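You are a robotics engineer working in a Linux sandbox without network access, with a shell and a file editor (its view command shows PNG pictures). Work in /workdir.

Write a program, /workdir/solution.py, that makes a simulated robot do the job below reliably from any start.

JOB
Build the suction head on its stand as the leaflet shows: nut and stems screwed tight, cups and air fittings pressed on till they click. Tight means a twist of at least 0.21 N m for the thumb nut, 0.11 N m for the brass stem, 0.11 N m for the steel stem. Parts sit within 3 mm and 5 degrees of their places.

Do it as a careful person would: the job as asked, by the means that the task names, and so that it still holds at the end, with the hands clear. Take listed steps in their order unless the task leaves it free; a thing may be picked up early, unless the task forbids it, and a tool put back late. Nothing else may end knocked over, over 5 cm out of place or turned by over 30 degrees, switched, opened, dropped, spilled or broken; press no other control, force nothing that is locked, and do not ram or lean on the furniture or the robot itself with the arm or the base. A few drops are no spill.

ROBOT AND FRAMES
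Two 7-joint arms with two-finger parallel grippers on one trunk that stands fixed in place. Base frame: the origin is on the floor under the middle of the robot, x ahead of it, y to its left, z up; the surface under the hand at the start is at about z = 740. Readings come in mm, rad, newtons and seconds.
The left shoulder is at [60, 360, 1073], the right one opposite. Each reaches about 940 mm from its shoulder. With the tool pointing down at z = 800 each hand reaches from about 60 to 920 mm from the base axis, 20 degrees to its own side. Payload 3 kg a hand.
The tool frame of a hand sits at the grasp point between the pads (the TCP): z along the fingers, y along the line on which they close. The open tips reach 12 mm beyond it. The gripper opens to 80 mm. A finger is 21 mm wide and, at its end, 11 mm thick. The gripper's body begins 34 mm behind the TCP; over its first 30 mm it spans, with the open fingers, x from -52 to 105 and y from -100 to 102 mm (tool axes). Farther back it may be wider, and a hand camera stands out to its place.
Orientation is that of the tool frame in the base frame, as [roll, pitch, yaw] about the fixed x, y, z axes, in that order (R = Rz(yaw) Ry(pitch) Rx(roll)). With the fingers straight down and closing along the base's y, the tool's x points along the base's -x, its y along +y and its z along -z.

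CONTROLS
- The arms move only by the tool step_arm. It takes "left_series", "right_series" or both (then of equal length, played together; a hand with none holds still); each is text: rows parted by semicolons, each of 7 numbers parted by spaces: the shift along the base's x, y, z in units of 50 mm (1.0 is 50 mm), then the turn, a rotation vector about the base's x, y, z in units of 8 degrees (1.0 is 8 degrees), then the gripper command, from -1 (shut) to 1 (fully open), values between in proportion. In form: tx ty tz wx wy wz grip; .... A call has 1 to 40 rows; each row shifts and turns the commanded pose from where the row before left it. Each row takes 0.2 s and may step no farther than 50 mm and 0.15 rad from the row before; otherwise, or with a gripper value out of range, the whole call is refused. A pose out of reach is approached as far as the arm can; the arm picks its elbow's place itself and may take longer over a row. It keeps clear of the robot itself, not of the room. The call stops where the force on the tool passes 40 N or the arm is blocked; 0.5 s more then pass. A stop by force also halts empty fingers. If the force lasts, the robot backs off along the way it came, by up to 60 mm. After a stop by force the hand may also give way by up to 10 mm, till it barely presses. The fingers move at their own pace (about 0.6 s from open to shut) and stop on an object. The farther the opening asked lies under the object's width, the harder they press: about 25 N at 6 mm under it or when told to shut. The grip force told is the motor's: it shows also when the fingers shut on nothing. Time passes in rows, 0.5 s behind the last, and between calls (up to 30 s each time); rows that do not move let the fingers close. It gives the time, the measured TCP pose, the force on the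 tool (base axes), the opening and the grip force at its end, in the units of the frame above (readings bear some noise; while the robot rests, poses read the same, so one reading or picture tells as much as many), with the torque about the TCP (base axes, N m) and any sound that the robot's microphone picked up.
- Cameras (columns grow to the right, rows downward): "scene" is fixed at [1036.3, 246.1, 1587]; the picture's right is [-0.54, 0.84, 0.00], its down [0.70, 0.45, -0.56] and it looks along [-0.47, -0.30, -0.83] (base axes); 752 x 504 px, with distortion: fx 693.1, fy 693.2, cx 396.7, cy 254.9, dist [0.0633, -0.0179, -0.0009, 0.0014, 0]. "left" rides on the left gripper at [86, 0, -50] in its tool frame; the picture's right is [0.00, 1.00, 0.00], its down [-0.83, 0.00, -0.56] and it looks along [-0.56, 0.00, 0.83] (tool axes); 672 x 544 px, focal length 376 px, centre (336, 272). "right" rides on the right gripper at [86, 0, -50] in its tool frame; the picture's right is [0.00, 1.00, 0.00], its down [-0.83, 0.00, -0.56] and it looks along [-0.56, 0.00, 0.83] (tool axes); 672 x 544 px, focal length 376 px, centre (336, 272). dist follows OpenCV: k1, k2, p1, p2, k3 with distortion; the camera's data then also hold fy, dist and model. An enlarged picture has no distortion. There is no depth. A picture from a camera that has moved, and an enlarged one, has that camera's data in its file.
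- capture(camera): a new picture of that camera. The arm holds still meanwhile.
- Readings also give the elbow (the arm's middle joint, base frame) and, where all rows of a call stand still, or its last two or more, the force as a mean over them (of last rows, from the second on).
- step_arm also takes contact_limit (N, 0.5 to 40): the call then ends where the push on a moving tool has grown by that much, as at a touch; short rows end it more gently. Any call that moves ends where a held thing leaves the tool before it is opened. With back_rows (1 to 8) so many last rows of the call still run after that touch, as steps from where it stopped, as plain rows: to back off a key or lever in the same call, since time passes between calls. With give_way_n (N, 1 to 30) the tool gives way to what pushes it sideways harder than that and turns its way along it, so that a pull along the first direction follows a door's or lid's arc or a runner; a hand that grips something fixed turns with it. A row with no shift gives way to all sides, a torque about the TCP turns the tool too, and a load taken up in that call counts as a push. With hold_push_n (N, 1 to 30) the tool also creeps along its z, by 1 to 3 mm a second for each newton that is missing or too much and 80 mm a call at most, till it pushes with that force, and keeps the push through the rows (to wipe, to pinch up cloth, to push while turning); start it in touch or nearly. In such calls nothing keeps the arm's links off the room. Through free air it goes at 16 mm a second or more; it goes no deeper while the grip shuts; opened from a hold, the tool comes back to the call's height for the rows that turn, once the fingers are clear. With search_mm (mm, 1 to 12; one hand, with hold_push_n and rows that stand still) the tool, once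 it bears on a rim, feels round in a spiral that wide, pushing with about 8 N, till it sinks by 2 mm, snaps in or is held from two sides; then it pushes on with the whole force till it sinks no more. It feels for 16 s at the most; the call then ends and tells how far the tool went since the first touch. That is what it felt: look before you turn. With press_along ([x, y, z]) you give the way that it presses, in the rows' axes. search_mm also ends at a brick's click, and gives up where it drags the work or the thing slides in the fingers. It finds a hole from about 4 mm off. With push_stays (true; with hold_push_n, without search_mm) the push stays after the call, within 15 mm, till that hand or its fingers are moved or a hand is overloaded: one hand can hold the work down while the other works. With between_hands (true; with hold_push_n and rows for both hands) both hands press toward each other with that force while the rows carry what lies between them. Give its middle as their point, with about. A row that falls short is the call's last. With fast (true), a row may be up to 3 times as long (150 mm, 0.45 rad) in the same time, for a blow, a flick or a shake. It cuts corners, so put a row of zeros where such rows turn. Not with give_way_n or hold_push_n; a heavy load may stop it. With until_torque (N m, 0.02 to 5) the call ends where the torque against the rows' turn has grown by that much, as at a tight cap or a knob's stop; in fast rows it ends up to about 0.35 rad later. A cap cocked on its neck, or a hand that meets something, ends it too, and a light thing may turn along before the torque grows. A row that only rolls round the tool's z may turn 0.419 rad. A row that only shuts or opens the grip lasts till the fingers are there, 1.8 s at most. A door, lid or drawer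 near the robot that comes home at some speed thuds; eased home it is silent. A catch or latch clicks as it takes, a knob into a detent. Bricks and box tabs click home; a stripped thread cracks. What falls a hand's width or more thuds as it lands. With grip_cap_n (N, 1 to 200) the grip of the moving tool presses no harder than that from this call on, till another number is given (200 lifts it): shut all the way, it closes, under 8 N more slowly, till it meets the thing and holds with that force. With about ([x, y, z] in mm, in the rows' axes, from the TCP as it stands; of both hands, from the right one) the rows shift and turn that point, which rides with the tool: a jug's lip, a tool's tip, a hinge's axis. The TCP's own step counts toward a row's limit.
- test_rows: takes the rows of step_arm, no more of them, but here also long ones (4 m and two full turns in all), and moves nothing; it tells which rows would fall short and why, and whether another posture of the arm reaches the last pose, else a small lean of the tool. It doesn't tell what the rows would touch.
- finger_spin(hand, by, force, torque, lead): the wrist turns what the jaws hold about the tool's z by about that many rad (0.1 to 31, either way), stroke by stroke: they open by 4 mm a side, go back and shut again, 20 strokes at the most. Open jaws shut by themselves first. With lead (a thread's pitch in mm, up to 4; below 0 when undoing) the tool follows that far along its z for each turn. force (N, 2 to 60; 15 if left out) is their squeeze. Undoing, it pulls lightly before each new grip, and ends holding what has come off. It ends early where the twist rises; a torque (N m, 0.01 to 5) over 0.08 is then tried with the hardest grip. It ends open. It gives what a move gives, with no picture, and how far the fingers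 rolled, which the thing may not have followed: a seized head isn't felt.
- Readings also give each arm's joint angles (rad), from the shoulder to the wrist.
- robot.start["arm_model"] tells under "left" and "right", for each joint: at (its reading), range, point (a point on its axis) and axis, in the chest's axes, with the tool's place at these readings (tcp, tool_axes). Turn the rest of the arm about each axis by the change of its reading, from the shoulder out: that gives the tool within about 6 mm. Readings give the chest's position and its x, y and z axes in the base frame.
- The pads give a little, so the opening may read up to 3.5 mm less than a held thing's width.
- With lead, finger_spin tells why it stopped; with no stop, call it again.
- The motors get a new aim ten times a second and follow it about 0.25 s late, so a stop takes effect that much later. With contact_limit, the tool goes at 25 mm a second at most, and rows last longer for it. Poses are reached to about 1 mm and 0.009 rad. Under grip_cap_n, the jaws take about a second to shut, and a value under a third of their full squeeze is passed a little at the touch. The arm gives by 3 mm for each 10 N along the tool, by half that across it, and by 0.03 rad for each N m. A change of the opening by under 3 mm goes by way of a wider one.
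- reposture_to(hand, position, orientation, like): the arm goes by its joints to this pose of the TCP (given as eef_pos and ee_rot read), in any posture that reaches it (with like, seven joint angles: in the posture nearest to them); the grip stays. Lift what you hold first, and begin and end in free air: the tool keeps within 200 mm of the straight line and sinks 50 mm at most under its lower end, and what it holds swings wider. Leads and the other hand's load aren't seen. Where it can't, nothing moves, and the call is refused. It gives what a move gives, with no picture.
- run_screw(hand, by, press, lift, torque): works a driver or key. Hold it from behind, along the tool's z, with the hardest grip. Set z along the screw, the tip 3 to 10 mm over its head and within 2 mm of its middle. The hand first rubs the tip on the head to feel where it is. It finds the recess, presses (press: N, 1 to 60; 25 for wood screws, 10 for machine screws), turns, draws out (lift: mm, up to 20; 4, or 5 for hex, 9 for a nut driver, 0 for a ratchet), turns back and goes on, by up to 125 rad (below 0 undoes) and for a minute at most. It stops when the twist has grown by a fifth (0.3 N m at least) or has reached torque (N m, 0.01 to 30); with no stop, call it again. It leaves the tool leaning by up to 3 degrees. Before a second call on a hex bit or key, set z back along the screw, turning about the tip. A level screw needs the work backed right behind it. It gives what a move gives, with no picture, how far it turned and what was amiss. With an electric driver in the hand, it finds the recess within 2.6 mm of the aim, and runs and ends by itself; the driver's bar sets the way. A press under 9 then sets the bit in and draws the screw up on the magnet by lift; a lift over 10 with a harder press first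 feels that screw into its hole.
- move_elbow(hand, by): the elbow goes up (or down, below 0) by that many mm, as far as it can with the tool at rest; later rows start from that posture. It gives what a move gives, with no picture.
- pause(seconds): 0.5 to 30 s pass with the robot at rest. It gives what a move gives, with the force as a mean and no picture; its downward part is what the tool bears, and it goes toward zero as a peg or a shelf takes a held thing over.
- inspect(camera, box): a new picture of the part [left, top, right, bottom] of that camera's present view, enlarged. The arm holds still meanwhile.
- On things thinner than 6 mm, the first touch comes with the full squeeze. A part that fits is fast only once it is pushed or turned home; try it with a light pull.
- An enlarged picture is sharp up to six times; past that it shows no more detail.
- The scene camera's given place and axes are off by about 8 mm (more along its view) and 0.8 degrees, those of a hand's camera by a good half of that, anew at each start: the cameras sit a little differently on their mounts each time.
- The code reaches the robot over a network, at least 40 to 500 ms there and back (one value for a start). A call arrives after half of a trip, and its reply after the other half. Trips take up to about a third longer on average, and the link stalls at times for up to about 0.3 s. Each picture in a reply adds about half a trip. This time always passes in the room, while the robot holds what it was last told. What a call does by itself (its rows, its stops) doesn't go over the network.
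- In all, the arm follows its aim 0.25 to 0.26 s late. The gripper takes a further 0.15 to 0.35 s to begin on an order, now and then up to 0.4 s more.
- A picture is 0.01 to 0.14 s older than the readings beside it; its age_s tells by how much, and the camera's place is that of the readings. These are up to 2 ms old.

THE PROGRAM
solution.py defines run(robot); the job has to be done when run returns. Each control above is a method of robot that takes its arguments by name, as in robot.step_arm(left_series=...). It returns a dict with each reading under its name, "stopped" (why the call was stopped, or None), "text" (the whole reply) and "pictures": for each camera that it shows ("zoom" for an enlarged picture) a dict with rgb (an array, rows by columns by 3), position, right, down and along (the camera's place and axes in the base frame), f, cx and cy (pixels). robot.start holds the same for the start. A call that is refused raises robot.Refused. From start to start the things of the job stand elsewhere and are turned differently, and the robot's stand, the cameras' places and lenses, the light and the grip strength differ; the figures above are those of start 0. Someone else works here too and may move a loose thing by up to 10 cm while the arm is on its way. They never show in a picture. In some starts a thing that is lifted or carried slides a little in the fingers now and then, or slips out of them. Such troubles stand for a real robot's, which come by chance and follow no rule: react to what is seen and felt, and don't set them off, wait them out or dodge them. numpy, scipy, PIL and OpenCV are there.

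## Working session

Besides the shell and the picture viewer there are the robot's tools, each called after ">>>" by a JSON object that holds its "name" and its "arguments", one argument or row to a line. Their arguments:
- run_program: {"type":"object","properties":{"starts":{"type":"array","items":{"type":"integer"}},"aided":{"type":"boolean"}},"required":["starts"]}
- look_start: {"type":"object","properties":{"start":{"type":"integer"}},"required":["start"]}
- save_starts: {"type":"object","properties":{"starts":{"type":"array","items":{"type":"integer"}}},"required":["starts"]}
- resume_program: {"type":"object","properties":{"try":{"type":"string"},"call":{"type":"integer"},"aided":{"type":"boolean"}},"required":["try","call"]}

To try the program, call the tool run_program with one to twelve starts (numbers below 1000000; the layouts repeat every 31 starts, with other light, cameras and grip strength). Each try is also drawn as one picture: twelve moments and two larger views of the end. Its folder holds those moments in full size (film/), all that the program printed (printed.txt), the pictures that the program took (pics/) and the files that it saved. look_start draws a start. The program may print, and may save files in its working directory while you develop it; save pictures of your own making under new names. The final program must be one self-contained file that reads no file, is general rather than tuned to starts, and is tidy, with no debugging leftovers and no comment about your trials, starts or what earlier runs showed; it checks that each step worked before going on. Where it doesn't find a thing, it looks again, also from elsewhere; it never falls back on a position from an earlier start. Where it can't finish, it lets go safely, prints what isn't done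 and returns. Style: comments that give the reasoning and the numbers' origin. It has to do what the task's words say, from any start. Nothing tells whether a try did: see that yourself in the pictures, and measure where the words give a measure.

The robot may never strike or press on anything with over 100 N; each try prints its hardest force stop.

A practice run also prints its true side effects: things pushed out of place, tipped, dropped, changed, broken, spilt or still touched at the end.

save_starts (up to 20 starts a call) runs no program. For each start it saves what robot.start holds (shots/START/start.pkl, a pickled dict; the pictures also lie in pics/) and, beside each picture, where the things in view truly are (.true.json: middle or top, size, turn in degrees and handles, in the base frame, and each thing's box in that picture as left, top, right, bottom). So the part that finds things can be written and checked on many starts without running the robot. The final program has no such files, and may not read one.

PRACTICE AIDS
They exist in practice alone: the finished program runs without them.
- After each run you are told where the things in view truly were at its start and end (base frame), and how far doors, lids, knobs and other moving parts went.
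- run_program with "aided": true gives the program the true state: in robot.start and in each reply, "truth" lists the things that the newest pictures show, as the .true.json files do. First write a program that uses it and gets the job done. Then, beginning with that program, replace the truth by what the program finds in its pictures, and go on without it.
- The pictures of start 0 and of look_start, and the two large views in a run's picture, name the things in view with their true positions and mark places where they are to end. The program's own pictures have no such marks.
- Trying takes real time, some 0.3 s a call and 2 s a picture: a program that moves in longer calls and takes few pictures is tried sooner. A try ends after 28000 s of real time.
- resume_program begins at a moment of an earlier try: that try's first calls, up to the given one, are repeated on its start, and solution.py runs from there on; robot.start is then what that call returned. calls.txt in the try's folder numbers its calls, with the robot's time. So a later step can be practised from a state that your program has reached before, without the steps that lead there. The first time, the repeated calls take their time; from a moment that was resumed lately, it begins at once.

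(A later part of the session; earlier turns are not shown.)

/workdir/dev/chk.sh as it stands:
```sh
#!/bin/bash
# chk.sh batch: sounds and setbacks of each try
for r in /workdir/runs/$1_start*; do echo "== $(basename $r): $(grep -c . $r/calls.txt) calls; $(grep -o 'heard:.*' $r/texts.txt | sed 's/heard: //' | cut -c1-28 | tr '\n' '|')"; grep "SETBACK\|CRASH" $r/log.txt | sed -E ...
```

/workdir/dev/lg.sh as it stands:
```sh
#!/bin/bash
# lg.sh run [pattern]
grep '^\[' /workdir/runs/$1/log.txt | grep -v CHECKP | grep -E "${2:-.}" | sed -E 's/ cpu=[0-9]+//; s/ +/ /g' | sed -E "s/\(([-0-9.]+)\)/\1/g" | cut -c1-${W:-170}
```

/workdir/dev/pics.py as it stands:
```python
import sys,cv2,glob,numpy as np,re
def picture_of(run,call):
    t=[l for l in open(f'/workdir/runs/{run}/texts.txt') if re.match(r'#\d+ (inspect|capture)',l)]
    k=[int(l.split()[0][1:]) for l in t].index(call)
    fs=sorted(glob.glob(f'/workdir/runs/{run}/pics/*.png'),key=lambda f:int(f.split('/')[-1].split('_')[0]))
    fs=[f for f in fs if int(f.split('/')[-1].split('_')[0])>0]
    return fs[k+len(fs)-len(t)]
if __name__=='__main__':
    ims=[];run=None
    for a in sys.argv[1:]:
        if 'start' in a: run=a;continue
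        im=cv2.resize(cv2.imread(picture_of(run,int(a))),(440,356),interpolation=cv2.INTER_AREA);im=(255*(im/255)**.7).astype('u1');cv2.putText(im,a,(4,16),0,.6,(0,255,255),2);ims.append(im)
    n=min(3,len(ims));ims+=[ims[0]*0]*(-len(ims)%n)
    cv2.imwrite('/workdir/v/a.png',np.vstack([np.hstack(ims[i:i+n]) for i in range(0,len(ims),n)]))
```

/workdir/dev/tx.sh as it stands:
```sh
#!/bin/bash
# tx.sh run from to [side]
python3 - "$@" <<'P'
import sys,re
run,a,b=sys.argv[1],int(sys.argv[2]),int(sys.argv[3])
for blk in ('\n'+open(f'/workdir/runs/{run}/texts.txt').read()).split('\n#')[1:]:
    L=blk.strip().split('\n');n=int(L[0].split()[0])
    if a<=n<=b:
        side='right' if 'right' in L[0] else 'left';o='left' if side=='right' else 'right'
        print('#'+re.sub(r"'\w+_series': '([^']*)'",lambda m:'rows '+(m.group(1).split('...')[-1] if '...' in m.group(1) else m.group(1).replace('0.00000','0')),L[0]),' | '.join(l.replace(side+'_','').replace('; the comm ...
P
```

>>> {"name": "run_program", "arguments": {
  "starts": [142,173,132,138,141,148,152,167,124,130,147,153]
}}

```text
start 142: the program ran to its end; ended at 1069 s after 346 calls; force stops 0; side effects: none; picture: runs/042_start142/film.png
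truly, at the start (base frame, mm): tool flange middle [827.0, 102.0, 772.0], turned 116.0 degrees; spacer middle [793.0, -63.0, 747.0], turned -9.0 degrees; tool arm middle [678.0, -170.0, 745.0], turned 162.0 degrees; thick washer middle [630.0, -30.0, 744.0], turned -107.0 degrees; brass stem middle [327.0, 21.0, 770.0], turned 73.0 degrees; suction cup middle [723.0, -119.0, 753.0], turned 63.0 degrees; steel stem middle [316.0, -122.0, 770.0], turned -30.0 degrees; suction cup middle [352.0, -189.0, 753.0], turned -35.0 degrees; air fitting middle [477.0, -16.0, 747.0], turned -178.0 degrees; air fitting middle [538.0, -61.0, 754.0], turned -156.0 degrees; thumb nut middle [692.0, 133.0, 749.0], turned -61.0 degrees; leaflet middle [537.0, -363.0, 873.0], turned 174.0 degrees
truly, at the end (base frame, mm): tool flange middle [635.0, 50.0, 802.0], turned 179.0 degrees; spacer middle [635.0, 49.0, 795.0], turned -2.0 degrees; tool arm middle [559.0, 50.0, 807.0], turned 180.0 degrees; thick washer middle [636.0, 49.0, 816.0], turned -108.0 degrees; brass stem middle [546.0, 50.0, 834.0], turned 96.0 degrees; suction cup middle [546.0, 50.0, 869.0], turned 93.0 degrees; steel stem middle [470.0, 50.0, 834.0], turned 4.0 degrees; suction cup middle [470.0, 50.0, 869.0], turned -5.0 degrees; air fitting middle [508.0, 50.0, 819.0], turned 101.0 degrees; air fitting middle [584.0, 50.0, 819.0], turned -66.0 degrees; thumb nut middle [635.0, 50.0, 829.0], turned -73.0 degrees; leaflet middle [537.0, -363.0, 873.0], turned 174.0 degrees
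The suction head is built.

start 173: the program ran to its end; ended at 1154 s after 349 calls; force stops 0; side effects: none; picture: runs/042_start173/film.png
truly, at the start (base frame, mm): tool flange middle [827.0, 102.0, 772.0], turned 116.0 degrees; spacer middle [793.0, -63.0, 747.0], turned -9.0 degrees; tool arm middle [678.0, -170.0, 745.0], turned 162.0 degrees; thick washer middle [630.0, -30.0, 744.0], turned -107.0 degrees; brass stem middle [327.0, 21.0, 770.0], turned 73.0 degrees; suction cup middle [723.0, -119.0, 753.0], turned 63.0 degrees; steel stem middle [316.0, -122.0, 770.0], turned -30.0 degrees; suction cup middle [352.0, -189.0, 753.0], turned -35.0 degrees; air fitting middle [477.0, -16.0, 747.0], turned -178.0 degrees; air fitting middle [538.0, -61.0, 754.0], turned -156.0 degrees; thumb nut middle [692.0, 133.0, 749.0], turned -61.0 degrees; leaflet middle [537.0, -363.0, 873.0], turned 174.0 degrees; seal carton middle [875.0, -375.0, 755.0], turned -178.0 degrees; seal carton middle [872.0, -432.0, 755.0], turned 177.0 degrees
truly, at the end (base frame, mm): tool flange middle [635.0, 50.0, 802.0], turned -180.0 degrees; spacer middle [635.0, 49.0, 795.0], turned -1.0 degrees; tool arm middle [559.0, 50.0, 807.0], turned 180.0 degrees; thick washer middle [635.0, 49.0, 816.0], turned -127.0 degrees; brass stem middle [545.0, 50.0, 834.0], turned 93.0 degrees; suction cup middle [545.0, 50.0, 869.0], turned 94.0 degrees; steel stem middle [469.0, 50.0, 834.0], turned 4.0 degrees; suction cup middle [469.0, 50.0, 869.0], turned -6.0 degrees; air fitting middle [507.0, 50.0, 819.0], turned 101.0 degrees; air fitting middle [583.0, 50.0, 819.0], turned -66.0 degrees; thumb nut middle [635.0, 50.0, 829.0], turned -73.0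 degrees; leaflet middle [537.0, -363.0, 873.0], turned 174.0 degrees
The suction head is built.

start 132: the program ran to its end; ended at 952 s after 308 calls; force stops 0; side effects: none; picture: runs/042_start132/film.png
truly, at the start (base frame, mm): tool flange middle [824.0, 75.0, 772.0], turned 38.0 degrees; spacer middle [550.0, 228.0, 747.0], turned -30.0 degrees; tool arm middle [768.0, 209.0, 745.0], turned -130.0 degrees; thick washer middle [752.0, -4.0, 744.0], turned 94.0 degrees; brass stem middle [675.0, 45.0, 770.0], turned 118.0 degrees; suction cup middle [698.0, 190.0, 753.0], turned 68.0 degrees; steel stem middle [569.0, -224.0, 770.0], turned 67.0 degrees; suction cup middle [624.0, 239.0, 753.0], turned 178.0 degrees; air fitting middle [628.0, -89.0, 754.0], turned -71.0 degrees; air fitting middle [517.0, 90.0, 764.0], turned 81.0 degrees; thumb nut middle [671.0, 316.0, 749.0], turned 85.0 degrees; leaflet middle [848.0, -172.0, 873.0], turned -139.0 degrees
truly, at the end (base frame, mm): tool flange middle [590.0, 166.0, 802.0], turned -136.0 degrees; spacer middle [590.0, 166.0, 795.0], turned -137.0 degrees; tool arm middle [536.0, 112.0, 807.0], turned -135.0 degrees; thick washer middle [591.0, 167.0, 816.0], turned 108.0 degrees; brass stem middle [527.0, 103.0, 834.0], turned 122.0 degrees; suction cup middle [527.0, 103.0, 869.0], turned 23.0 degrees; steel stem middle [473.0, 49.0, 834.0], turned 71.0 degrees; suction cup middle [473.0, 49.0, 869.0], turned 73.0 degrees; air fitting middle [554.0, 130.0, 819.0], turned 19.0 degrees; air fitting middle [500.0, 76.0, 819.0], turned -9.0 degrees; thumb nut middle [590.0, 166.0, 829.0], turned 46.0 degrees
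The suction head is built.

start 138: the program ran to its end; ended at 1130 s after 373 calls; force stops 0; side effects: none; picture: runs/042_start138/film.png
truly, at the start (base frame, mm): tool flange middle [920.0, -162.0, 772.0], turned -83.0 degrees; spacer middle [809.0, -260.0, 747.0], turned -105.0 degrees; tool arm middle [709.0, -208.0, 745.0], turned -92.0 degrees; thick washer middle [543.0, -290.0, 744.0], turned -134.0 degrees; brass stem middle [670.0, -53.0, 780.0], turned -159.0 degrees; suction cup middle [716.0, -218.0, 763.0], turned 78.0 degrees; steel stem middle [446.0, -38.0, 770.0], turned 174.0 degrees; suction cup middle [423.0, -258.0, 753.0], turned 97.0 degrees; air fitting middle [480.0, -281.0, 754.0], turned 141.0 degrees; air fitting middle [570.0, -75.0, 764.0], turned 5.0 degrees; thumb nut middle [784.0, 31.0, 749.0], turned -17.0 degrees; leaflet middle [662.0, -457.0, 873.0], turned -179.0 degrees
truly, at the end (base frame, mm): tool flange middle [735.0, -50.0, 802.0], turned 179.0 degrees; spacer middle [735.0, -50.0, 795.0], turned 178.0 degrees; tool arm middle [658.0, -50.0, 807.0], turned 180.0 degrees; thick washer middle [735.0, -51.0, 816.0], turned -134.0 degrees; brass stem middle [645.0, -50.0, 834.0], turned -114.0 degrees; suction cup middle [645.0, -50.0, 869.0], turned 92.0 degrees; steel stem middle [569.0, -50.0, 834.0], turned 158.0 degrees; suction cup middle [569.0, -50.0, 869.0], turned 113.0 degrees; air fitting middle [683.0, -50.0, 819.0], turned 80.0 degrees; air fitting middle [607.0, -50.0, 819.0], turned -161.0 degrees; thumb nut middle [735.0, -50.0, 829.0], turned -145.0 degrees; leaflet middle [662.0, -457.0, 873.0], turned -179.0 degrees
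The suction head is built.

start 141: the program ran to its end; ended at 1225 s after 439 calls; force stops 0; side effects: none; picture: runs/042_start141/film.png
truly, at the start (base frame, mm): tool flange middle [801.0, 4.0, 772.0], turned 67.0 degrees; spacer middle [589.0, -117.0, 747.0], turned 159.0 degrees; tool arm middle [758.0, -106.0, 745.0], turned -177.0 degrees; thick washer middle [728.0, -30.0, 744.0], turned -91.0 degrees; brass stem middle [440.0, 14.0, 780.0], turned 109.0 degrees; suction cup middle [688.0, -1.0, 763.0], turned -166.0 degrees; steel stem middle [401.0, 66.0, 770.0], turned 143.0 degrees; suction cup middle [521.0, -184.0, 753.0], turned -179.0 degrees; air fitting middle [580.0, -194.0, 754.0], turned -7.0 degrees; air fitting middle [576.0, -22.0, 764.0], turned -51.0 degrees; thumb nut middle [472.0, -213.0, 749.0], turned -158.0 degrees; leaflet middle [529.0, -415.0, 873.0], turned -172.0 degrees
truly, at the end (base frame, mm): tool flange middle [635.0, 0.0, 802.0], turned 179.0 degrees; spacer middle [635.0, 0.0, 795.0], turned 179.0 degrees; tool arm middle [559.0, 0.0, 807.0], turned 180.0 degrees; thick washer middle [635.0, 0.0, 816.0], turned -157.0 degrees; brass stem middle [545.0, 0.0, 834.0], turned -96.0 degrees; suction cup middle [545.0, 0.0, 869.0], turned 43.0 degrees; steel stem middle [469.0, 0.0, 834.0], turned 149.0 degrees; suction cup middle [469.0, 0.0, 869.0], turned -89.0 degrees; air fitting middle [583.0, 0.0, 819.0], turned -68.0 degrees; air fitting middle [507.0, 0.0, 819.0], turned 131.0 degrees; thumb nut middle [635.0, 0.0, 829.0], turned 163.0 degrees; leaflet middle [529.0, -415.0, 873.0], turned -172.0 degrees
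The suction head is built.

start 148: the program ran to its end; ended at 1021 s after 318 calls; force stops 0; side effects: none; picture: runs/042_start148/film.png
truly, at the start (base frame, mm): tool flange middle [764.0, 23.0, 772.0], turned -31.0 degrees; spacer middle [611.0, 141.0, 747.0], turned 51.0 degrees; tool arm middle [803.0, -126.0, 745.0], turned -3.0 degrees; thick washer middle [558.0, -86.0, 744.0], turned 2.0 degrees; brass stem middle [542.0, 70.0, 780.0], turned 15.0 degrees; suction cup middle [445.0, -111.0, 769.0], turned -30.0 degrees; steel stem middle [550.0, -43.0, 770.0], turned 102.0 degrees; suction cup middle [711.0, -54.0, 753.0], turned 77.0 degrees; air fitting middle [562.0, -189.0, 754.0], turned 18.0 degrees; air fitting middle [611.0, -100.0, 754.0], turned -84.0 degrees; thumb nut middle [690.0, -193.0, 749.0], turned -73.0 degrees; leaflet middle [523.0, -358.0, 873.0], turned -178.0 degrees
truly, at the end (base frame, mm): tool flange middle [635.0, 50.0, 802.0], turned -1.0 degrees; spacer middle [635.0, 49.0, 795.0], turned 179.0 degrees; tool arm middle [558.0, 49.0, 807.0], turned 180.0 degrees; thick washer middle [635.0, 50.0, 816.0], turned -9.0 degrees; brass stem middle [545.0, 49.0, 834.0], turned -43.0 degrees; suction cup middle [545.0, 49.0, 869.0], turned -16.0 degrees; steel stem middle [469.0, 49.0, 834.0], turned 142.0 degrees; suction cup middle [469.0, 49.0, 869.0], turned 76.0 degrees; air fitting middle [583.0, 49.0, 819.0], turned 107.0 degrees; air fitting middle [507.0, 49.0, 819.0], turned -9.0 degrees; thumb nut middle [635.0, 50.0, 829.0], turned 56.0 degrees; leaflet middle [523.0, -358.0, 873.0], turned -178.0 degrees
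The suction head is built.

start 152: the program ran to its end; ended at 1096 s after 338 calls; force stops 0; side effects: none; picture: runs/042_start152/film.png
truly, at the start (base frame, mm): tool flange middle [880.0, 103.0, 772.0], turned -145.0 degrees; spacer middle [839.0, 15.0, 747.0], turned 20.0 degrees; tool arm middle [670.0, -103.0, 745.0], turned 159.0 degrees; thick washer middle [851.0, -65.0, 744.0], turned 162.0 degrees; brass stem middle [463.0, 56.0, 780.0], turned 58.0 degrees; suction cup middle [785.0, -98.0, 753.0], turned -89.0 degrees; steel stem middle [524.0, -27.0, 770.0], turned -6.0 degrees; suction cup middle [479.0, -167.0, 753.0], turned -81.0 degrees; air fitting middle [607.0, -14.0, 754.0], turned 170.0 degrees; air fitting middle [435.0, -184.0, 754.0], turned -122.0 degrees; thumb nut middle [755.0, 108.0, 749.0], turned 86.0 degrees; leaflet middle [591.0, -340.0, 873.0], turned 176.0 degrees; seal carton middle [875.0, -375.0, 755.0], turned -178.0 degrees; seal carton middle [872.0, -432.0, 755.0], turned 177.0 degrees
truly, at the end (base frame, mm): tool flange middle [635.0, 50.0, 802.0], turned -1.0 degrees; spacer middle [634.0, 50.0, 795.0], turned 178.0 degrees; tool arm middle [558.0, 49.0, 807.0], turned -180.0 degrees; thick washer middle [634.0, 50.0, 816.0], turned 55.0 degrees; brass stem middle [544.0, 49.0, 834.0], turned -31.0 degrees; suction cup middle [544.0, 49.0, 869.0], turned -58.0 degrees; steel stem middle [468.0, 49.0, 834.0], turned -23.0 degrees; suction cup middle [468.0, 49.0, 869.0], turned -65.0 degrees; air fitting middle [506.0, 49.0, 819.0], turned -175.0 degrees; air fitting middle [582.0, 49.0, 819.0], turned 163.0 degrees; thumb nut middle [635.0, 50.0, 829.0], turned 17.0 degrees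; leaflet middle [591.0, -340.0, 873.0], turned 176.0 degrees
The suction head is built.

start 167: the program ran to its end; ended at 1018 s after 358 calls; force stops 0; side effects: none; picture: runs/042_start167/film.png
truly, at the start (base frame, mm): tool flange middle [673.0, -34.0, 772.0], turned 5.0 degrees; spacer middle [790.0, 109.0, 747.0], turned 43.0 degrees; tool arm middle [836.0, -27.0, 745.0], turned -129.0 degrees; thick washer middle [821.0, 191.0, 744.0], turned -155.0 degrees; brass stem middle [603.0, 161.0, 751.0], turned -135.0 degrees; suction cup middle [795.0, -56.0, 763.0], turned -114.0 degrees; steel stem middle [742.0, -2.0, 770.0], turned 33.0 degrees; suction cup middle [858.0, -19.0, 763.0], turned 107.0 degrees; air fitting middle [653.0, -239.0, 754.0], turned -38.0 degrees; air fitting middle [479.0, -204.0, 754.0], turned 58.0 degrees; thumb nut middle [747.0, 246.0, 749.0], turned -147.0 degrees; leaflet middle [884.0, -276.0, 873.0], turned -130.0 degrees
truly, at the end (base frame, mm): tool flange middle [661.0, 96.0, 802.0], turned 44.0 degrees; spacer middle [661.0, 96.0, 795.0], turned -136.0 degrees; tool arm middle [607.0, 42.0, 807.0], turned -135.0 degrees; thick washer middle [662.0, 96.0, 816.0], turned -171.0 degrees; brass stem middle [598.0, 32.0, 834.0], turned 33.0 degrees; suction cup middle [598.0, 32.0, 869.0], turned -85.0 degrees; steel stem middle [544.0, -22.0, 834.0], turned 3.0 degrees; suction cup middle [544.0, -22.0, 869.0], turned -27.0 degrees; air fitting middle [624.0, 59.0, 819.0], turned -52.0 degrees; air fitting middle [571.0, 5.0, 819.0], turned 88.0 degrees; thumb nut middle [661.0, 96.0, 829.0], turned 174.0 degrees
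The suction head is built.

start 124: the program ran to its end; ended at 1414 s after 358 calls; force stops 0; side effects: none; picture: runs/042_start124/film.png
truly, at the start (base frame, mm): tool flange middle [788.0, 43.0, 772.0], turned -90.0 degrees; spacer middle [587.0, 151.0, 747.0], turned -57.0 degrees; tool arm middle [676.0, -72.0, 745.0], turned -169.0 degrees; thick washer middle [506.0, -18.0, 744.0], turned -169.0 degrees; brass stem middle [443.0, -193.0, 770.0], turned 26.0 degrees; suction cup middle [467.0, -19.0, 753.0], turned 136.0 degrees; steel stem middle [725.0, -153.0, 770.0], turned -26.0 degrees; suction cup middle [526.0, 114.0, 750.0], turned 151.0 degrees; air fitting middle [538.0, -122.0, 754.0], turned -27.0 degrees; air fitting middle [631.0, -153.0, 754.0], turned -75.0 degrees; thumb nut middle [723.0, 100.0, 749.0], turned -161.0 degrees; leaflet middle [586.0, -330.0, 873.0], turned 177.0 degrees
truly, at the end (base frame, mm): tool flange middle [635.0, 50.0, 802.0], turned -1.0 degrees; spacer middle [634.0, 50.0, 795.0], turned -1.0 degrees; tool arm middle [558.0, 49.0, 807.0], turned -180.0 degrees; thick washer middle [635.0, 50.0, 816.0], turned -142.0 degrees; brass stem middle [545.0, 49.0, 834.0], turned 57.0 degrees; suction cup middle [361.0, 85.0, 752.0], turned -101.0 degrees; steel stem middle [469.0, 49.0, 834.0], turned 97.0 degrees; suction cup middle [526.0, 114.0, 750.0], turned 151.0 degrees; air fitting middle [538.0, -122.0, 754.0], turned -27.0 degrees; air fitting middle [631.0, -153.0, 754.0], turned -75.0 degrees; thumb nut middle [635.0, 50.0, 829.0], turned -144.0 degrees; leaflet middle [586.0, -330.0, 873.0], turned 177.0 degrees
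Giving up: the right camera doesn't get to see the stand.
While standing back: there is no free way for the left hand.
Not done: black cup, orange cup, inner air fitting, outer air fitting

start 130: the program ran to its end; ended at 1225 s after 380 calls; force stops 0; side effects: none; picture: runs/042_start130/film.png
truly, at the start (base frame, mm): tool flange middle [821.0, 89.0, 772.0], turned 4.0 degrees; spacer middle [561.0, -50.0, 747.0], turned 77.0 degrees; tool arm middle [688.0, -130.0, 745.0], turned 180.0 degrees; thick washer middle [503.0, 121.0, 744.0], turned 76.0 degrees; brass stem middle [669.0, -190.0, 770.0], turned 28.0 degrees; suction cup middle [693.0, -95.0, 753.0], turned 161.0 degrees; steel stem middle [545.0, -161.0, 749.0], turned -117.0 degrees; suction cup middle [414.0, 31.0, 753.0], turned 114.0 degrees; air fitting middle [290.0, -138.0, 754.0], turned -160.0 degrees; air fitting middle [639.0, -59.0, 754.0], turned -167.0 degrees; thumb nut middle [865.0, 21.0, 749.0], turned 102.0 degrees; leaflet middle [511.0, -327.0, 873.0], turned -179.0 degrees
truly, at the end (base frame, mm): tool flange middle [635.0, 50.0, 802.0], turned 179.0 degrees; spacer middle [635.0, 49.0, 795.0], turned 179.0 degrees; tool arm middle [559.0, 49.0, 807.0], turned 180.0 degrees; thick washer middle [635.0, 50.0, 816.0], turned 53.0 degrees; brass stem middle [545.0, 49.0, 834.0], turned -167.0 degrees; suction cup middle [545.0, 49.0, 869.0], turned 161.0 degrees; steel stem middle [469.0, 50.0, 834.0], turned -80.0 degrees; suction cup middle [469.0, 50.0, 869.0], turned 174.0 degrees; air fitting middle [507.0, 49.0, 819.0], turned -85.0 degrees; air fitting middle [583.0, 49.0, 819.0], turned -93.0 degrees; thumb nut middle [635.0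, 50.0, 829.0], turned 150.0 degrees; leaflet middle [511.0, -329.0, 873.0], turned -179.0 degrees
The suction head is built.

start 147: the program ran to its end; ended at 1125 s after 407 calls; force stops 0; side effects: sh washer on the floor; picture: runs/042_start147/film.png
truly, at the start (base frame, mm): tool flange middle [674.0, 302.0, 772.0], turned -131.0 degrees; spacer middle [786.0, 284.0, 747.0], turned 177.0 degrees; tool arm middle [807.0, 178.0, 745.0], turned -134.0 degrees; thick washer middle [522.0, 186.0, 744.0], turned -163.0 degrees; brass stem middle [447.0, 152.0, 751.0], turned 45.0 degrees; suction cup middle [806.0, 74.0, 753.0], turned -172.0 degrees; steel stem middle [552.0, -219.0, 770.0], turned 85.0 degrees; suction cup middle [520.0, 189.0, 757.0], turned 46.0 degrees; air fitting middle [578.0, 42.0, 754.0], turned -11.0 degrees; air fitting middle [668.0, -48.0, 754.0], turned -92.0 degrees; thumb nut middle [708.0, 224.0, 749.0], turned -134.0 degrees; leaflet middle [816.0, -169.0, 873.0], turned -128.0 degrees
truly, at the end (base frame, mm): tool flange middle [591.0, 167.0, 802.0], turned -135.0 degrees; spacer middle [591.0, 166.0, 795.0], turned 45.0 degrees; tool arm middle [537.0, 113.0, 807.0], turned -135.0 degrees; thick washer middle [206.0, 569.0, 4.0], turned -147.0 degrees; brass stem middle [375.0, 4.0, 770.0], turned 18.0 degrees; suction cup middle [806.0, 74.0, 753.0], turned -172.0 degrees; steel stem middle [552.0, -219.0, 770.0], turned 85.0 degrees; suction cup middle [650.0, 291.0, 753.0], turned 72.0 degrees; air fitting middle [578.0, 42.0, 754.0], turned -11.0 degrees; air fitting middle [668.0, -48.0, 754.0], turned -92.0 degrees; thumb nut middle [708.0, 224.0, 749.0], turned -134.0 degrees
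Giving up: there are too many steps to mount the washer.
Not done: washer, thumb nut, brass stem, steel stem, black cup, orange cup, inner air fitting, outer air fitting

start 153: the program ran to its end; ended at 1438 s after 500 calls; force stops 0; side effects: none; picture: runs/042_start153/film.png
truly, at the start (base frame, mm): tool flange middle [847.0, -151.0, 772.0], turned 30.0 degrees; spacer middle [878.0, 56.0, 747.0], turned -55.0 degrees; tool arm middle [671.0, -59.0, 745.0], turned -146.0 degrees; thick washer middle [359.0, 66.0, 744.0], turned -93.0 degrees; brass stem middle [495.0, 26.0, 780.0], turned 153.0 degrees; suction cup middle [684.0, -12.0, 760.0], turned 126.0 degrees; steel stem middle [510.0, 120.0, 770.0], turned 116.0 degrees; suction cup middle [616.0, -131.0, 749.0], turned 30.0 degrees; air fitting middle [416.0, 126.0, 754.0], turned -158.0 degrees; air fitting middle [529.0, -170.0, 754.0], turned -29.0 degrees; thumb nut middle [607.0, 121.0, 749.0], turned 111.0 degrees; leaflet middle [565.0, -340.0, 873.0], turned -170.0 degrees; seal carton middle [875.0, -375.0, 755.0], turned -178.0 degrees; seal carton middle [872.0, -432.0, 755.0], turned 177.0 degrees
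truly, at the end (base frame, mm): tool flange middle [635.0, 50.0, 802.0], turned -1.0 degrees; spacer middle [635.0, 49.0, 795.0], turned 178.0 degrees; tool arm middle [558.0, 50.0, 807.0], turned 180.0 degrees; thick washer middle [635.0, 50.0, 816.0], turned -100.0 degrees; brass stem middle [545.0, 50.0, 834.0], turned 126.0 degrees; suction cup middle [545.0, 50.0, 869.0], turned -131.0 degrees; steel stem middle [469.0, 50.0, 834.0], turned 110.0 degrees; suction cup middle [469.0, 50.0, 869.0], turned 139.0 degrees; air fitting middle [507.0, 50.0, 819.0], turned -98.0 degrees; air fitting middle [583.0, 50.0, 819.0], turned 61.0 degrees; thumb nut middle [635.0, 50.0, 829.0], turned -110.0 degrees; leaflet middle [565.0, -340.0, 873.0], turned -170.0 degrees
The suction head is built.
```

```bash
cd /workdir; dev/chk.sh 042
```

```text
== 042_start124: 358 calls; 
[245] the black cup isn't where it should be;[277] the right camera doesn't get to see the stand;[285] the right camera doesn't get to see the stand;[293] the right camera doesn't get to see the stand;[301] the right camera doesn't get to see the stand;[309] the right camera doesn't get to see the stand;[317] the right camera doesn't get to see the stand;[325] the right camera doesn't get to see the stand;
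== 042_start130: 380 calls; snap|snap|snap|snap|

== 042_start132: 308 calls; snap|snap|snap|snap|

== 042_start138: 373 calls; snap|snap|snap|snap|

== 042_start141: 439 calls; snap|snap|snap|snap|
[206] the brass stem has slipped;[351] the black cup doesn't click;
== 042_start142: 346 calls; snap|snap|snap|snap|

== 042_start147: 407 calls; thud, thud|
[216] the washer isn't where it should be;[297] there is no way to grip the washer;[315] the washer has slipped;[406] the washer isn't where it should be;
== 042_start148: 318 calls; snap|snap|snap|snap|

== 042_start152: 338 calls; snap|snap|snap|snap|
[204] there is no free way for the left hand;
== 042_start153: 500 calls; snap|snap|snap|snap|
[69] the spacer has slid in the fingers;[155] the tool arm has slid in the fingers;[162] the tool arm isn't where it should be;[423] the black cup doesn't click;
== 042_start167: 358 calls; snap|snap|snap|snap|

== 042_start173: 349 calls; snap|snap|snap|snap|
```

```bash
cd /workdir; W=200 dev/lg.sh 042_start124 | awk -F'[][ ]' '$2>=232 && $2<=290'; dev/tx.sh 042_start124 262 272 | cut -c1-260; grep -A30 "^#270 " runs/042_start124/texts.txt | grep "joint\|elbow"
```

```text
[232 t=905] spin [-0.78 -0.12 0.67] 27.600 fingers rolled: 3.892 strokes: 6 stopped: the twist at the wrist rose to the torque asked for
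[237 t=913] twist [-0.41 0.62 1.01 2.28 -0.85 0.7 -0.93] [-0.3 -0.6 0.8] 16.300 -0.017 stopped in row 2 (left hand): the torque grew by the amount asked; the commanded pose is now the measured one
[241 t=917] head [ 0.02 -0.69 0. ] 0.003 0.003 0.990
[242 t=917] sight steel stem [ 0.38 -0.01 0. ] -0.000 0.805 0.497
[242 t=917] plan black cup ('left', 0.0, ([ 0., 0., -1.]), 0, ([ 0., 0., 25.]), (47.8, ([ 0., 0., 50.])), (47.8, ([ 0., 0., 50.])))
[243 t=922] elbow [ 0.14 0.23 0.49 2.34 -0.18 0.61 -1.39] False None
[245 t=925] sight black cup [-5.99 -8.5 0. ] -0.000 0.047 0.015
[245 t=925] SETBACK the black cup isn't where it should be
[251 t=938] search black cup 0.547 [396.84 107.66 746.46] 1.131
[257 t=951] examined black cup [-0.11 0.05 0.27] 1.131 1.118 0.727 0.509
[257 t=951] aside black cup 8 None
[257 t=951] aside black cup 8 None
[257 t=951] aside black cup 24 None
[257 t=951] aside black cup 24 None
[257 t=951] aside black cup 16 ('left', 8.38, ([-0.96, 0. , 0.28]), ([9.5, 0. , 5.1]), ([348.13, 84.01, 747.87]), 1.19, 0.0, (42.6, ([ 0., 0., 50.])))
[259 t=977] sight black cup [0.13 0.03 0. ] -0.001 0.812 0.545
[262 t=985] width 28.700 28.600 [-0.29 0.75 -0.51] 5
[263 t=987] width 27.500 28.600 [-0.29 0.75 -0.51] 200
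[267 t=1000] put down black cup [ 0.92 -0.61 -0.72] [-0.8 0. 0.4] True
[270 t=1006] elbow [ 2.16 0.82 -0.95 2.42 2.81 -0.07 1.77] True None
[271 t=1010] elbow [ 2.16 0.82 -0.95 2.42 2.81 -0.07 1.77] True None
[272 t=1014] elbow [ 2.16 0.82 -0.95 2.42 2.81 -0.07 1.77] True None
[273 t=1019] elbow [ 2.16 0.82 -0.95 2.42 2.81 -0.07 1.77] True None
[274 t=1024] elbow [ 2.16 0.82 -0.95 2.42 2.81 -0.07 1.77] True None
[275 t=1029] elbow [ 2.16 0.82 -0.95 2.42 2.81 -0.07 1.77] True None
[276 t=1034] elbow [ 2.16 0.82 -0.95 2.42 2.81 -0.07 1.77] True None
[277 t=1038] elbow [ 2.16 0.82 -0.95 2.42 2.81 -0.07 1.77] True None
[277 t=1038] SETBACK the right camera doesn't get to see the stand
[278 t=1043] elbow [ 2.16 0.82 -0.95 2.42 2.81 -0.07 1.77] True None
[279 t=1048] elbow [ 2.16 0.82 -0.95 2.42 2.81 -0.07 1.77] True None
[280 t=1053] elbow [ 2.16 0.82 -0.95 2.42 2.81 -0.07 1.77] True None
[281 t=1058] elbow [ 2.16 0.82 -0.95 2.42 2.81 -0.07 1.77] True None
[282 t=1062] elbow [ 2.16 0.82 -0.95 2.42 2.81 -0.07 1.77] True None
[283 t=1066] elbow [ 2.16 0.82 -0.95 2.42 2.81 -0.07 1.77] True None
[284 t=1070] elbow [ 2.16 0.82 -0.95 2.42 2.81 -0.07 1.77] True None
[285 t=1075] elbow [ 2.16 0.82 -0.95 2.42 2.81 -0.07 1.77] True None
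[285 t=1075] SETBACK the right camera doesn't get to see the stand
[286 t=1080] elbow [ 2.16 0.82 -0.95 2.42 2.81 -0.07 1.77] True None
[287 t=1085] elbow [ 2.16 0.82 -0.95 2.42 2.81 -0.07 1.77] True None
[288 t=1090] elbow [ 2.16 0.82 -0.95 2.42 2.81 -0.07 1.77] True None
[289 t=1095] elbow [ 2.16 0.82 -0.95 2.42 2.81 -0.07 1.77] True None
[290 t=1099] elbow [ 2.16 0.82 -0.95 2.42 2.81 -0.07 1.77] True None
#262 step_arm {rows 0 0 0 0 0 0 -1.00000, 'grip_cap_n': 5} time_s: 985.2 | eef_pos: [396.4, 108.1, 757.0] | ee_rot: [3.136, -0.728, -1.951] | contact_force: [0.1, -0.2, -0.1] | mean force: [-0.1, -0.22, 0.07] | gripper_width: 28.7 | finger_force: 5.2
#263 step_arm {rows 0 0 0 0 0 0 -1.00000, 'grip_cap_n': 200} time_s: 986.7 | eef_pos: [396.4, 108.1, 757.0] | ee_rot: [3.136, -0.728, -1.951] | contact_force: [0.4, -0.6, -0.1] | mean force: [0.2, 0.04, 0.0] | gripper_width: 27.5 | finger_force: 40.1
#264 step_arm {rows x6, 'contact_limit': 15} time_s: 989.6 | eef_pos: [397.4, 106.3, 808.5] | ee_rot: [3.136, -0.728, -1.951] | contact_force: [0.4, 0.8, 0.2] | gripper_width: 27.5 | finger_force: 39.5
#265 step_arm {rows x20} time_s: 994.7 | eef_pos: [345.6, 84.9, 807.5] | ee_rot: [-3.135, -0.662, -0.003] | contact_force: [-0.4, 0.6, -0.1] | gripper_width: 27.5 | finger_force: 40.2
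#266 step_arm {rows x6, 'contact_limit': 6} time_s: 997.5 | eef_pos: [350.2, 83.8, 763.1] | ee_rot: [3.136, -0.656, 0.005] | contact_force: [0.5, 1.3, 0.4] | gripper_width: 27.5 | finger_force: 39.4
#267 step_arm {rows x7, 'contact_limit': 3} time_s: 999.5 | eef_pos: [349.6, 83.4, 757.4] | ee_rot: [3.14, -0.665, 0.002] | contact_force: [-0.8, 0.0, 0.4] | gripper_width: 27.5 | finger_force: 38.7 | stopped in row 6 (left hand): the force on the tool changed
#268 step_arm {rows 0 0 0 0 0 0 0.06500, 'grip_cap_n': 200} time_s: 1000.9 | eef_pos: [349.6, 83.4, 757.4] | ee_rot: [3.14, -0.665, 0.002] | contact_force: [0.0, -0.6, -0.5] | mean force: [-0.16, -0.13, 0.0] | gripper_width: 42.4 | finger_force: 0.1
#269 step_arm {rows .x6, 'contact_limit': 15} time_s: 1003.9 | eef_pos: [349.2, 84.2, 808.3] | ee_rot: [-3.141, -0.665, 0.002] | contact_force: [0.4, -0.2, -0.3] | gripper_width: 42.4 | finger_force: 0.0
#270 move_elbow {'hand': 'left', 'by': 100} time_s: 1005.9 | eef_pos: [349.1, 84.2, 808.2] | ee_rot: [3.14, -0.665, 0.002] | contact_force: [-0.1, 0.4, 0.0] | gripper_width: 42.4 | finger_force: 0.0 | left hand out of reach, approached as far as the arm can: r
#271 move_elbow {'hand': 'left', 'by': 100} time_s: 1010.0 | eef_pos: [349.1, 84.2, 808.2] | ee_rot: [3.14, -0.665, 0.002] | contact_force: [0.4, -0.3, 0.9] | gripper_width: 42.4 | finger_force: 0.1 | left hand out of reach, approached as far as the arm can: r
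#272 move_elbow {'hand': 'left', 'by': 100} time_s: 1014.4 | eef_pos: [349.1, 84.2, 808.2] | ee_rot: [3.14, -0.665, 0.002] | contact_force: [0.3, -0.1, 0.6] | gripper_width: 42.4 | finger_force: 0.0 | left hand out of reach, approached as far as the arm can: r
#270 move_elbow {'hand': 'left', 'by': 100}
left_joint angles: [2.159, 0.817, -0.949, 2.417, 2.805, -0.065, 1.768]
left_elbow: [-30.4, 106.3, 1254.0]
right_joint angles: [0.038, -0.244, -0.035, 1.906, -0.009, 1.48, 0.005]
right_elbow: [63.0, -363.0, 1399.8]
#271 move_elbow {'hand': 'left', 'by': 100}
left_joint angles: [2.159, 0.817, -0.949, 2.417, 2.805, -0.065, 1.768]
left_elbow: [-30.4, 106.3, 1254.0]
```

```bash
cd /workdir; W=190 dev/lg.sh 042_start147 | awk -F'[][ ]' '$2>=60 && $2<=325' | grep -v "hold\|head\|elbow" | head -90
```

```text
[62 t=146] sight spacer [-0.36 -0.65 -0. ] 0.024 0.887 0.399
[62 t=146] plan tool arm ('left', 0.18, ([ 0., 0., -1.]), 67, ([ 0. , 0. , 13.3]), (59.181000000000004, ([ 0., 0., 50.])), (59.181000000000004, ([ 0., 0., 50.])))
[65 t=153] sight tool arm [-0.19 0.42 -0. ] 0.000 0.973 0.649
[68 t=162] width 44.500 45.181 [ 0.41 0.13 -1.01] 200
[75 t=174] stud [-0.14 0.05 -0.47] -0.001 0.844
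[79 t=182] dip [-0.71 -0.49 27.95] [ 0.28 0.3 -0.01] False
[81 t=186] lower tool arm [0.18 0.49 0.06] [ 0.7 -0.7 -1.8] True
[87 t=191] sight tool arm [ 0.46 0.99 -0. ] 0.000 0.916 0.623
[93 t=208] examined washer [-4.22 -1.04 2.97] 1.750 1.733 0.316 0.330
[99 t=220] search washer 0.366 [575.37 314.91 757.46] 1.836
[114 t=242] search washer 0.494 [647.57 376.88 755.6 ] 1.397
[121 t=270] examined washer [-3.96 1.95 -4.08] 1.397 1.414 0.305 0.330
[127 t=282] search washer 0.305 [659.11 391.14 759.47] 1.507
[142 t=303] search washer 0.490 [641.23 381.88 754.78] 1.860
[148 t=349] examined washer [-5.61 0.81 1.53] 1.860 1.873 0.169 0.246
[154 t=361] search washer 0.387 [603.79 346.08 760.51] 2.007
[169 t=385] search washer 0.443 [640.44 383.1 753.34] 1.853
[175 t=431] examined washer [-0.6 3.82 -1.05] 1.853 1.778 0.140 0.243
[181 t=444] search washer 0.365 [651.62 391.22 757.95] 1.850
[196 t=465] search washer 0.454 [616.92 204.45 762.43] 1.571
[202 t=490] examined washer [ 0.4 -2.9 -0.9] 1.571 1.415 0.147 0.285
[208 t=502] search washer 0.465 [505.18 250.29 754.3 ] 1.562
[214 t=525] examined washer [-6.23 -4.62 -0.3 ] 1.562 1.419 0.380 0.378
[214 t=525] aside washer 8 None
[214 t=525] aside washer 8 None
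[214 t=525] aside washer 24 None
[214 t=525] aside washer 24 ('left', 3.65, ([ 0.89, 0. , -0.45]), ([ 0. , 0. , 16.1]), ([661.24, 275.99, 751.36]), 0.8, 0.0, (45.8, ([ 0., 0., 50.])))
[216 t=534] sight washer [-5.81 1.83 0. ] 0.019 0.145 0.276
[216 t=534] SETBACK the washer isn't where it should be
[222 t=547] search washer 0.488 [525.56 153.25 763.3 ] 1.608
[229 t=568] examined washer [ 3.88 -7. -2.77] 1.608 1.568 0.188 0.324
[236 t=582] search washer 0.561 [619.63 133.15 763.62] 1.528
[243 t=602] examined washer [-9.12 4.16 -0.96] 1.528 1.334 0.412 0.309
[249 t=615] search washer 0.459 [523.04 187. 744.29] 0.302
[255 t=638] examined orange cup [-0.42 0.09 0.21] 1.355 1.353 0.812 0.650
[255 t=638] aside orange cup 8 ('left', 3.36, ([-0.75, 0. , -0.66]), ([ 0. , 0. , 31.9]), ([648. , 292. , 739.96]), 0.0, 0.0, (37.8, ([ 0., 0., 50.])))
[257 t=646] sight orange cup [-0.23 0.32 -0. ] 0.005 1.000 0.643
[260 t=655] width 22.800 23.800 [-0.23 0.58 0.34] 5
[261 t=656] width 21.600 23.800 [-0.23 0.58 0.34] 200
[266 t=670] put down orange cup [ 0.38 -0.69 0.94] [ 0.1 -0.3 0.2] True
[269 t=674] sight orange cup [ 1.13 -0.51 0. ] -0.000 1.000 0.642
[276 t=692] examined washer [-0.59 -1.7 -5.29] 0.302 0.006 0.888 0.584
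[276 t=692] plan washer None
[276 t=692] aside washer 8 None
[276 t=692] aside washer 8 None
[276 t=692] shove washer None
[282 t=716] examined brass stem [-0.13 0.16 -0.54] 1.588 1.557 0.649 0.550
[282 t=716] plan washer None
[282 t=716] aside washer 8 None
[282 t=716] aside washer 8 None
[282 t=716] shove washer None
[282 t=716] aside brass stem 8 ('left', 5.58, ([-0.93, 0. , -0.36]), ([ 6. , 0. , 36.5]), ([376. , 4. , 739.96]), 0.0, 0.0, (35.6, ([ 0., 0., 50.])))
[284 t=734] sight brass stem [ 1.19 -0.49 0. ] 0.008 0.835 0.511
[287 t=744] width 21.500 21.600 [ 0.01 -0.15 -0.38] 5
[288 t=745] width 20.300 21.600 [ 0.11 -0.15 -0.38] 200
[294 t=762] put down brass stem [-0.51 0.59 -0.96] [-0.1 0. 0.1] True
[297 t=767] sight brass stem [-0.3 -0.48 -0. ] -0.000 0.629 0.524
[297 t=767] plan washer None
[297 t=767] aside washer 8 None
[297 t=767] aside washer 8 None
[297 t=767] shove washer None
[297 t=767] SETBACK there is no way to grip the washer
[304 t=799] search washer 0.609 [522.51 185.5 739.41] 0.000
[304 t=799] plan washer ('left', 1.69, ([-0.43, 0. , -0.9 ]), 0, ([ 0. , 0. , 16.67]), (45.8, ([ 0., 0., 50.])), (45.8, ([ 0., 0., 50.])))
[307 t=815] sight washer [ 0.22 -0.45 -0. ] 0.000 0.935 0.520
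[310 t=823] width 28.600 31.800 [ 0.47 0.55 -1.19] 200
[313 t=830] >> heard: thud, thud
[315 t=834] SETBACK the washer has slipped
[321 t=847] search washer 0.497 [628.14 145. 764.32] 1.479
```

```bash
cd /workdir; dev/tx.sh 042_start147 308 315 | cut -c1-330; W=190 dev/lg.sh 042_start147 | awk -F'[][ ]' '$2>=310 && $2<=315'; python3 dev/pics.py 042_start147 300 302 307 312 317 319
```

```text
#308 step_arm {rows x6, 'contact_limit': 6} time_s: 818.6 | eef_pos: [523.1, 185.4, 761.3] | ee_rot: [-3.138, -0.452, -0.788] | contact_force: [1.1, 0.0, -0.5] | gripper_width: 45.7 | finger_force: 0.2
#309 step_arm {rows x5, 'contact_limit': 3} time_s: 820.9 | eef_pos: [522.9, 185.8, 755.4] | ee_rot: [-3.138, -0.452, -0.788] | contact_force: [-0.2, 1.0, 0.0] | gripper_width: 45.7 | finger_force: 0.0 | stopped in row 5 (left hand): the force on the tool changed by as much as was asked
#310 step_arm {rows 0 0 0 0 0 0 -1.00000, 'grip_cap_n': 200} time_s: 823.0 | eef_pos: [523.2, 185.6, 755.4] | ee_rot: [3.138, -0.447, -0.784] | contact_force: [-0.3, -0.6, -0.1] | mean force: [0.18, -0.15, 0.11] | gripper_width: 28.6 | finger_force: 37.9
#311 step_arm {rows x6, 'contact_limit': 15} time_s: 826.3 | eef_pos: [522.9, 184.2, 806.5] | ee_rot: [3.138, -0.447, -0.784] | contact_force: [-0.2, -0.4, -0.8] | gripper_width: 28.6 | finger_force: 38.3
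#312 inspect {'camera': 'left', 'box': [171, 288, 487, 544]} 
#313 step_arm {rows x30} time_s: 830.1 | eef_pos: [521.8, 173.2, 844.2] | ee_rot: [-2.932, -0.287, -1.428] | contact_force: [-0.2, 0.0, 0.2] | gripper_width: 0.0 | finger_force: 25.3 | heard: thud, thud | stopped in row 8 (left hand): the held thing left the tool
#314 pause {'seconds': 1.0} time_s: 832.0 | eef_pos: [521.9, 173.2, 844.1] | ee_rot: [-2.932, -0.287, -1.428] | contact_force: [-0.2, -0.1, -0.4] | mean force: [-0.03, -0.14, 0.19] | gripper_width: 0.0 | finger_force: 25.5
#315 step_arm {rows 0 0 0 0 0 0 -0.75000, 'grip_cap_n': 200} time_s: 833.7 | eef_pos: [521.9, 173.2, 844.1] | ee_rot: [-2.932, -0.287, -1.428] | contact_force: [-0.3, 0.9, -0.1] | mean force: [-0.07, -0.04, -0.17] | gripper_width: 9.9 | finger_force: 0.0
[310 t=823] width 28.600 31.800 [ 0.47 0.55 -1.19] 200
[312 t=826] hold washer 0.000 [ 0. -0. -1.64] -0.000 0.858 0.465 28.600
[312 t=826] hold washer 1.500 [ 0. 0. -1.67] -0.000 0.885 0.466 28.600
[313 t=830] >> heard: thud, thud
[315 t=834] SETBACK the washer has slipped
```

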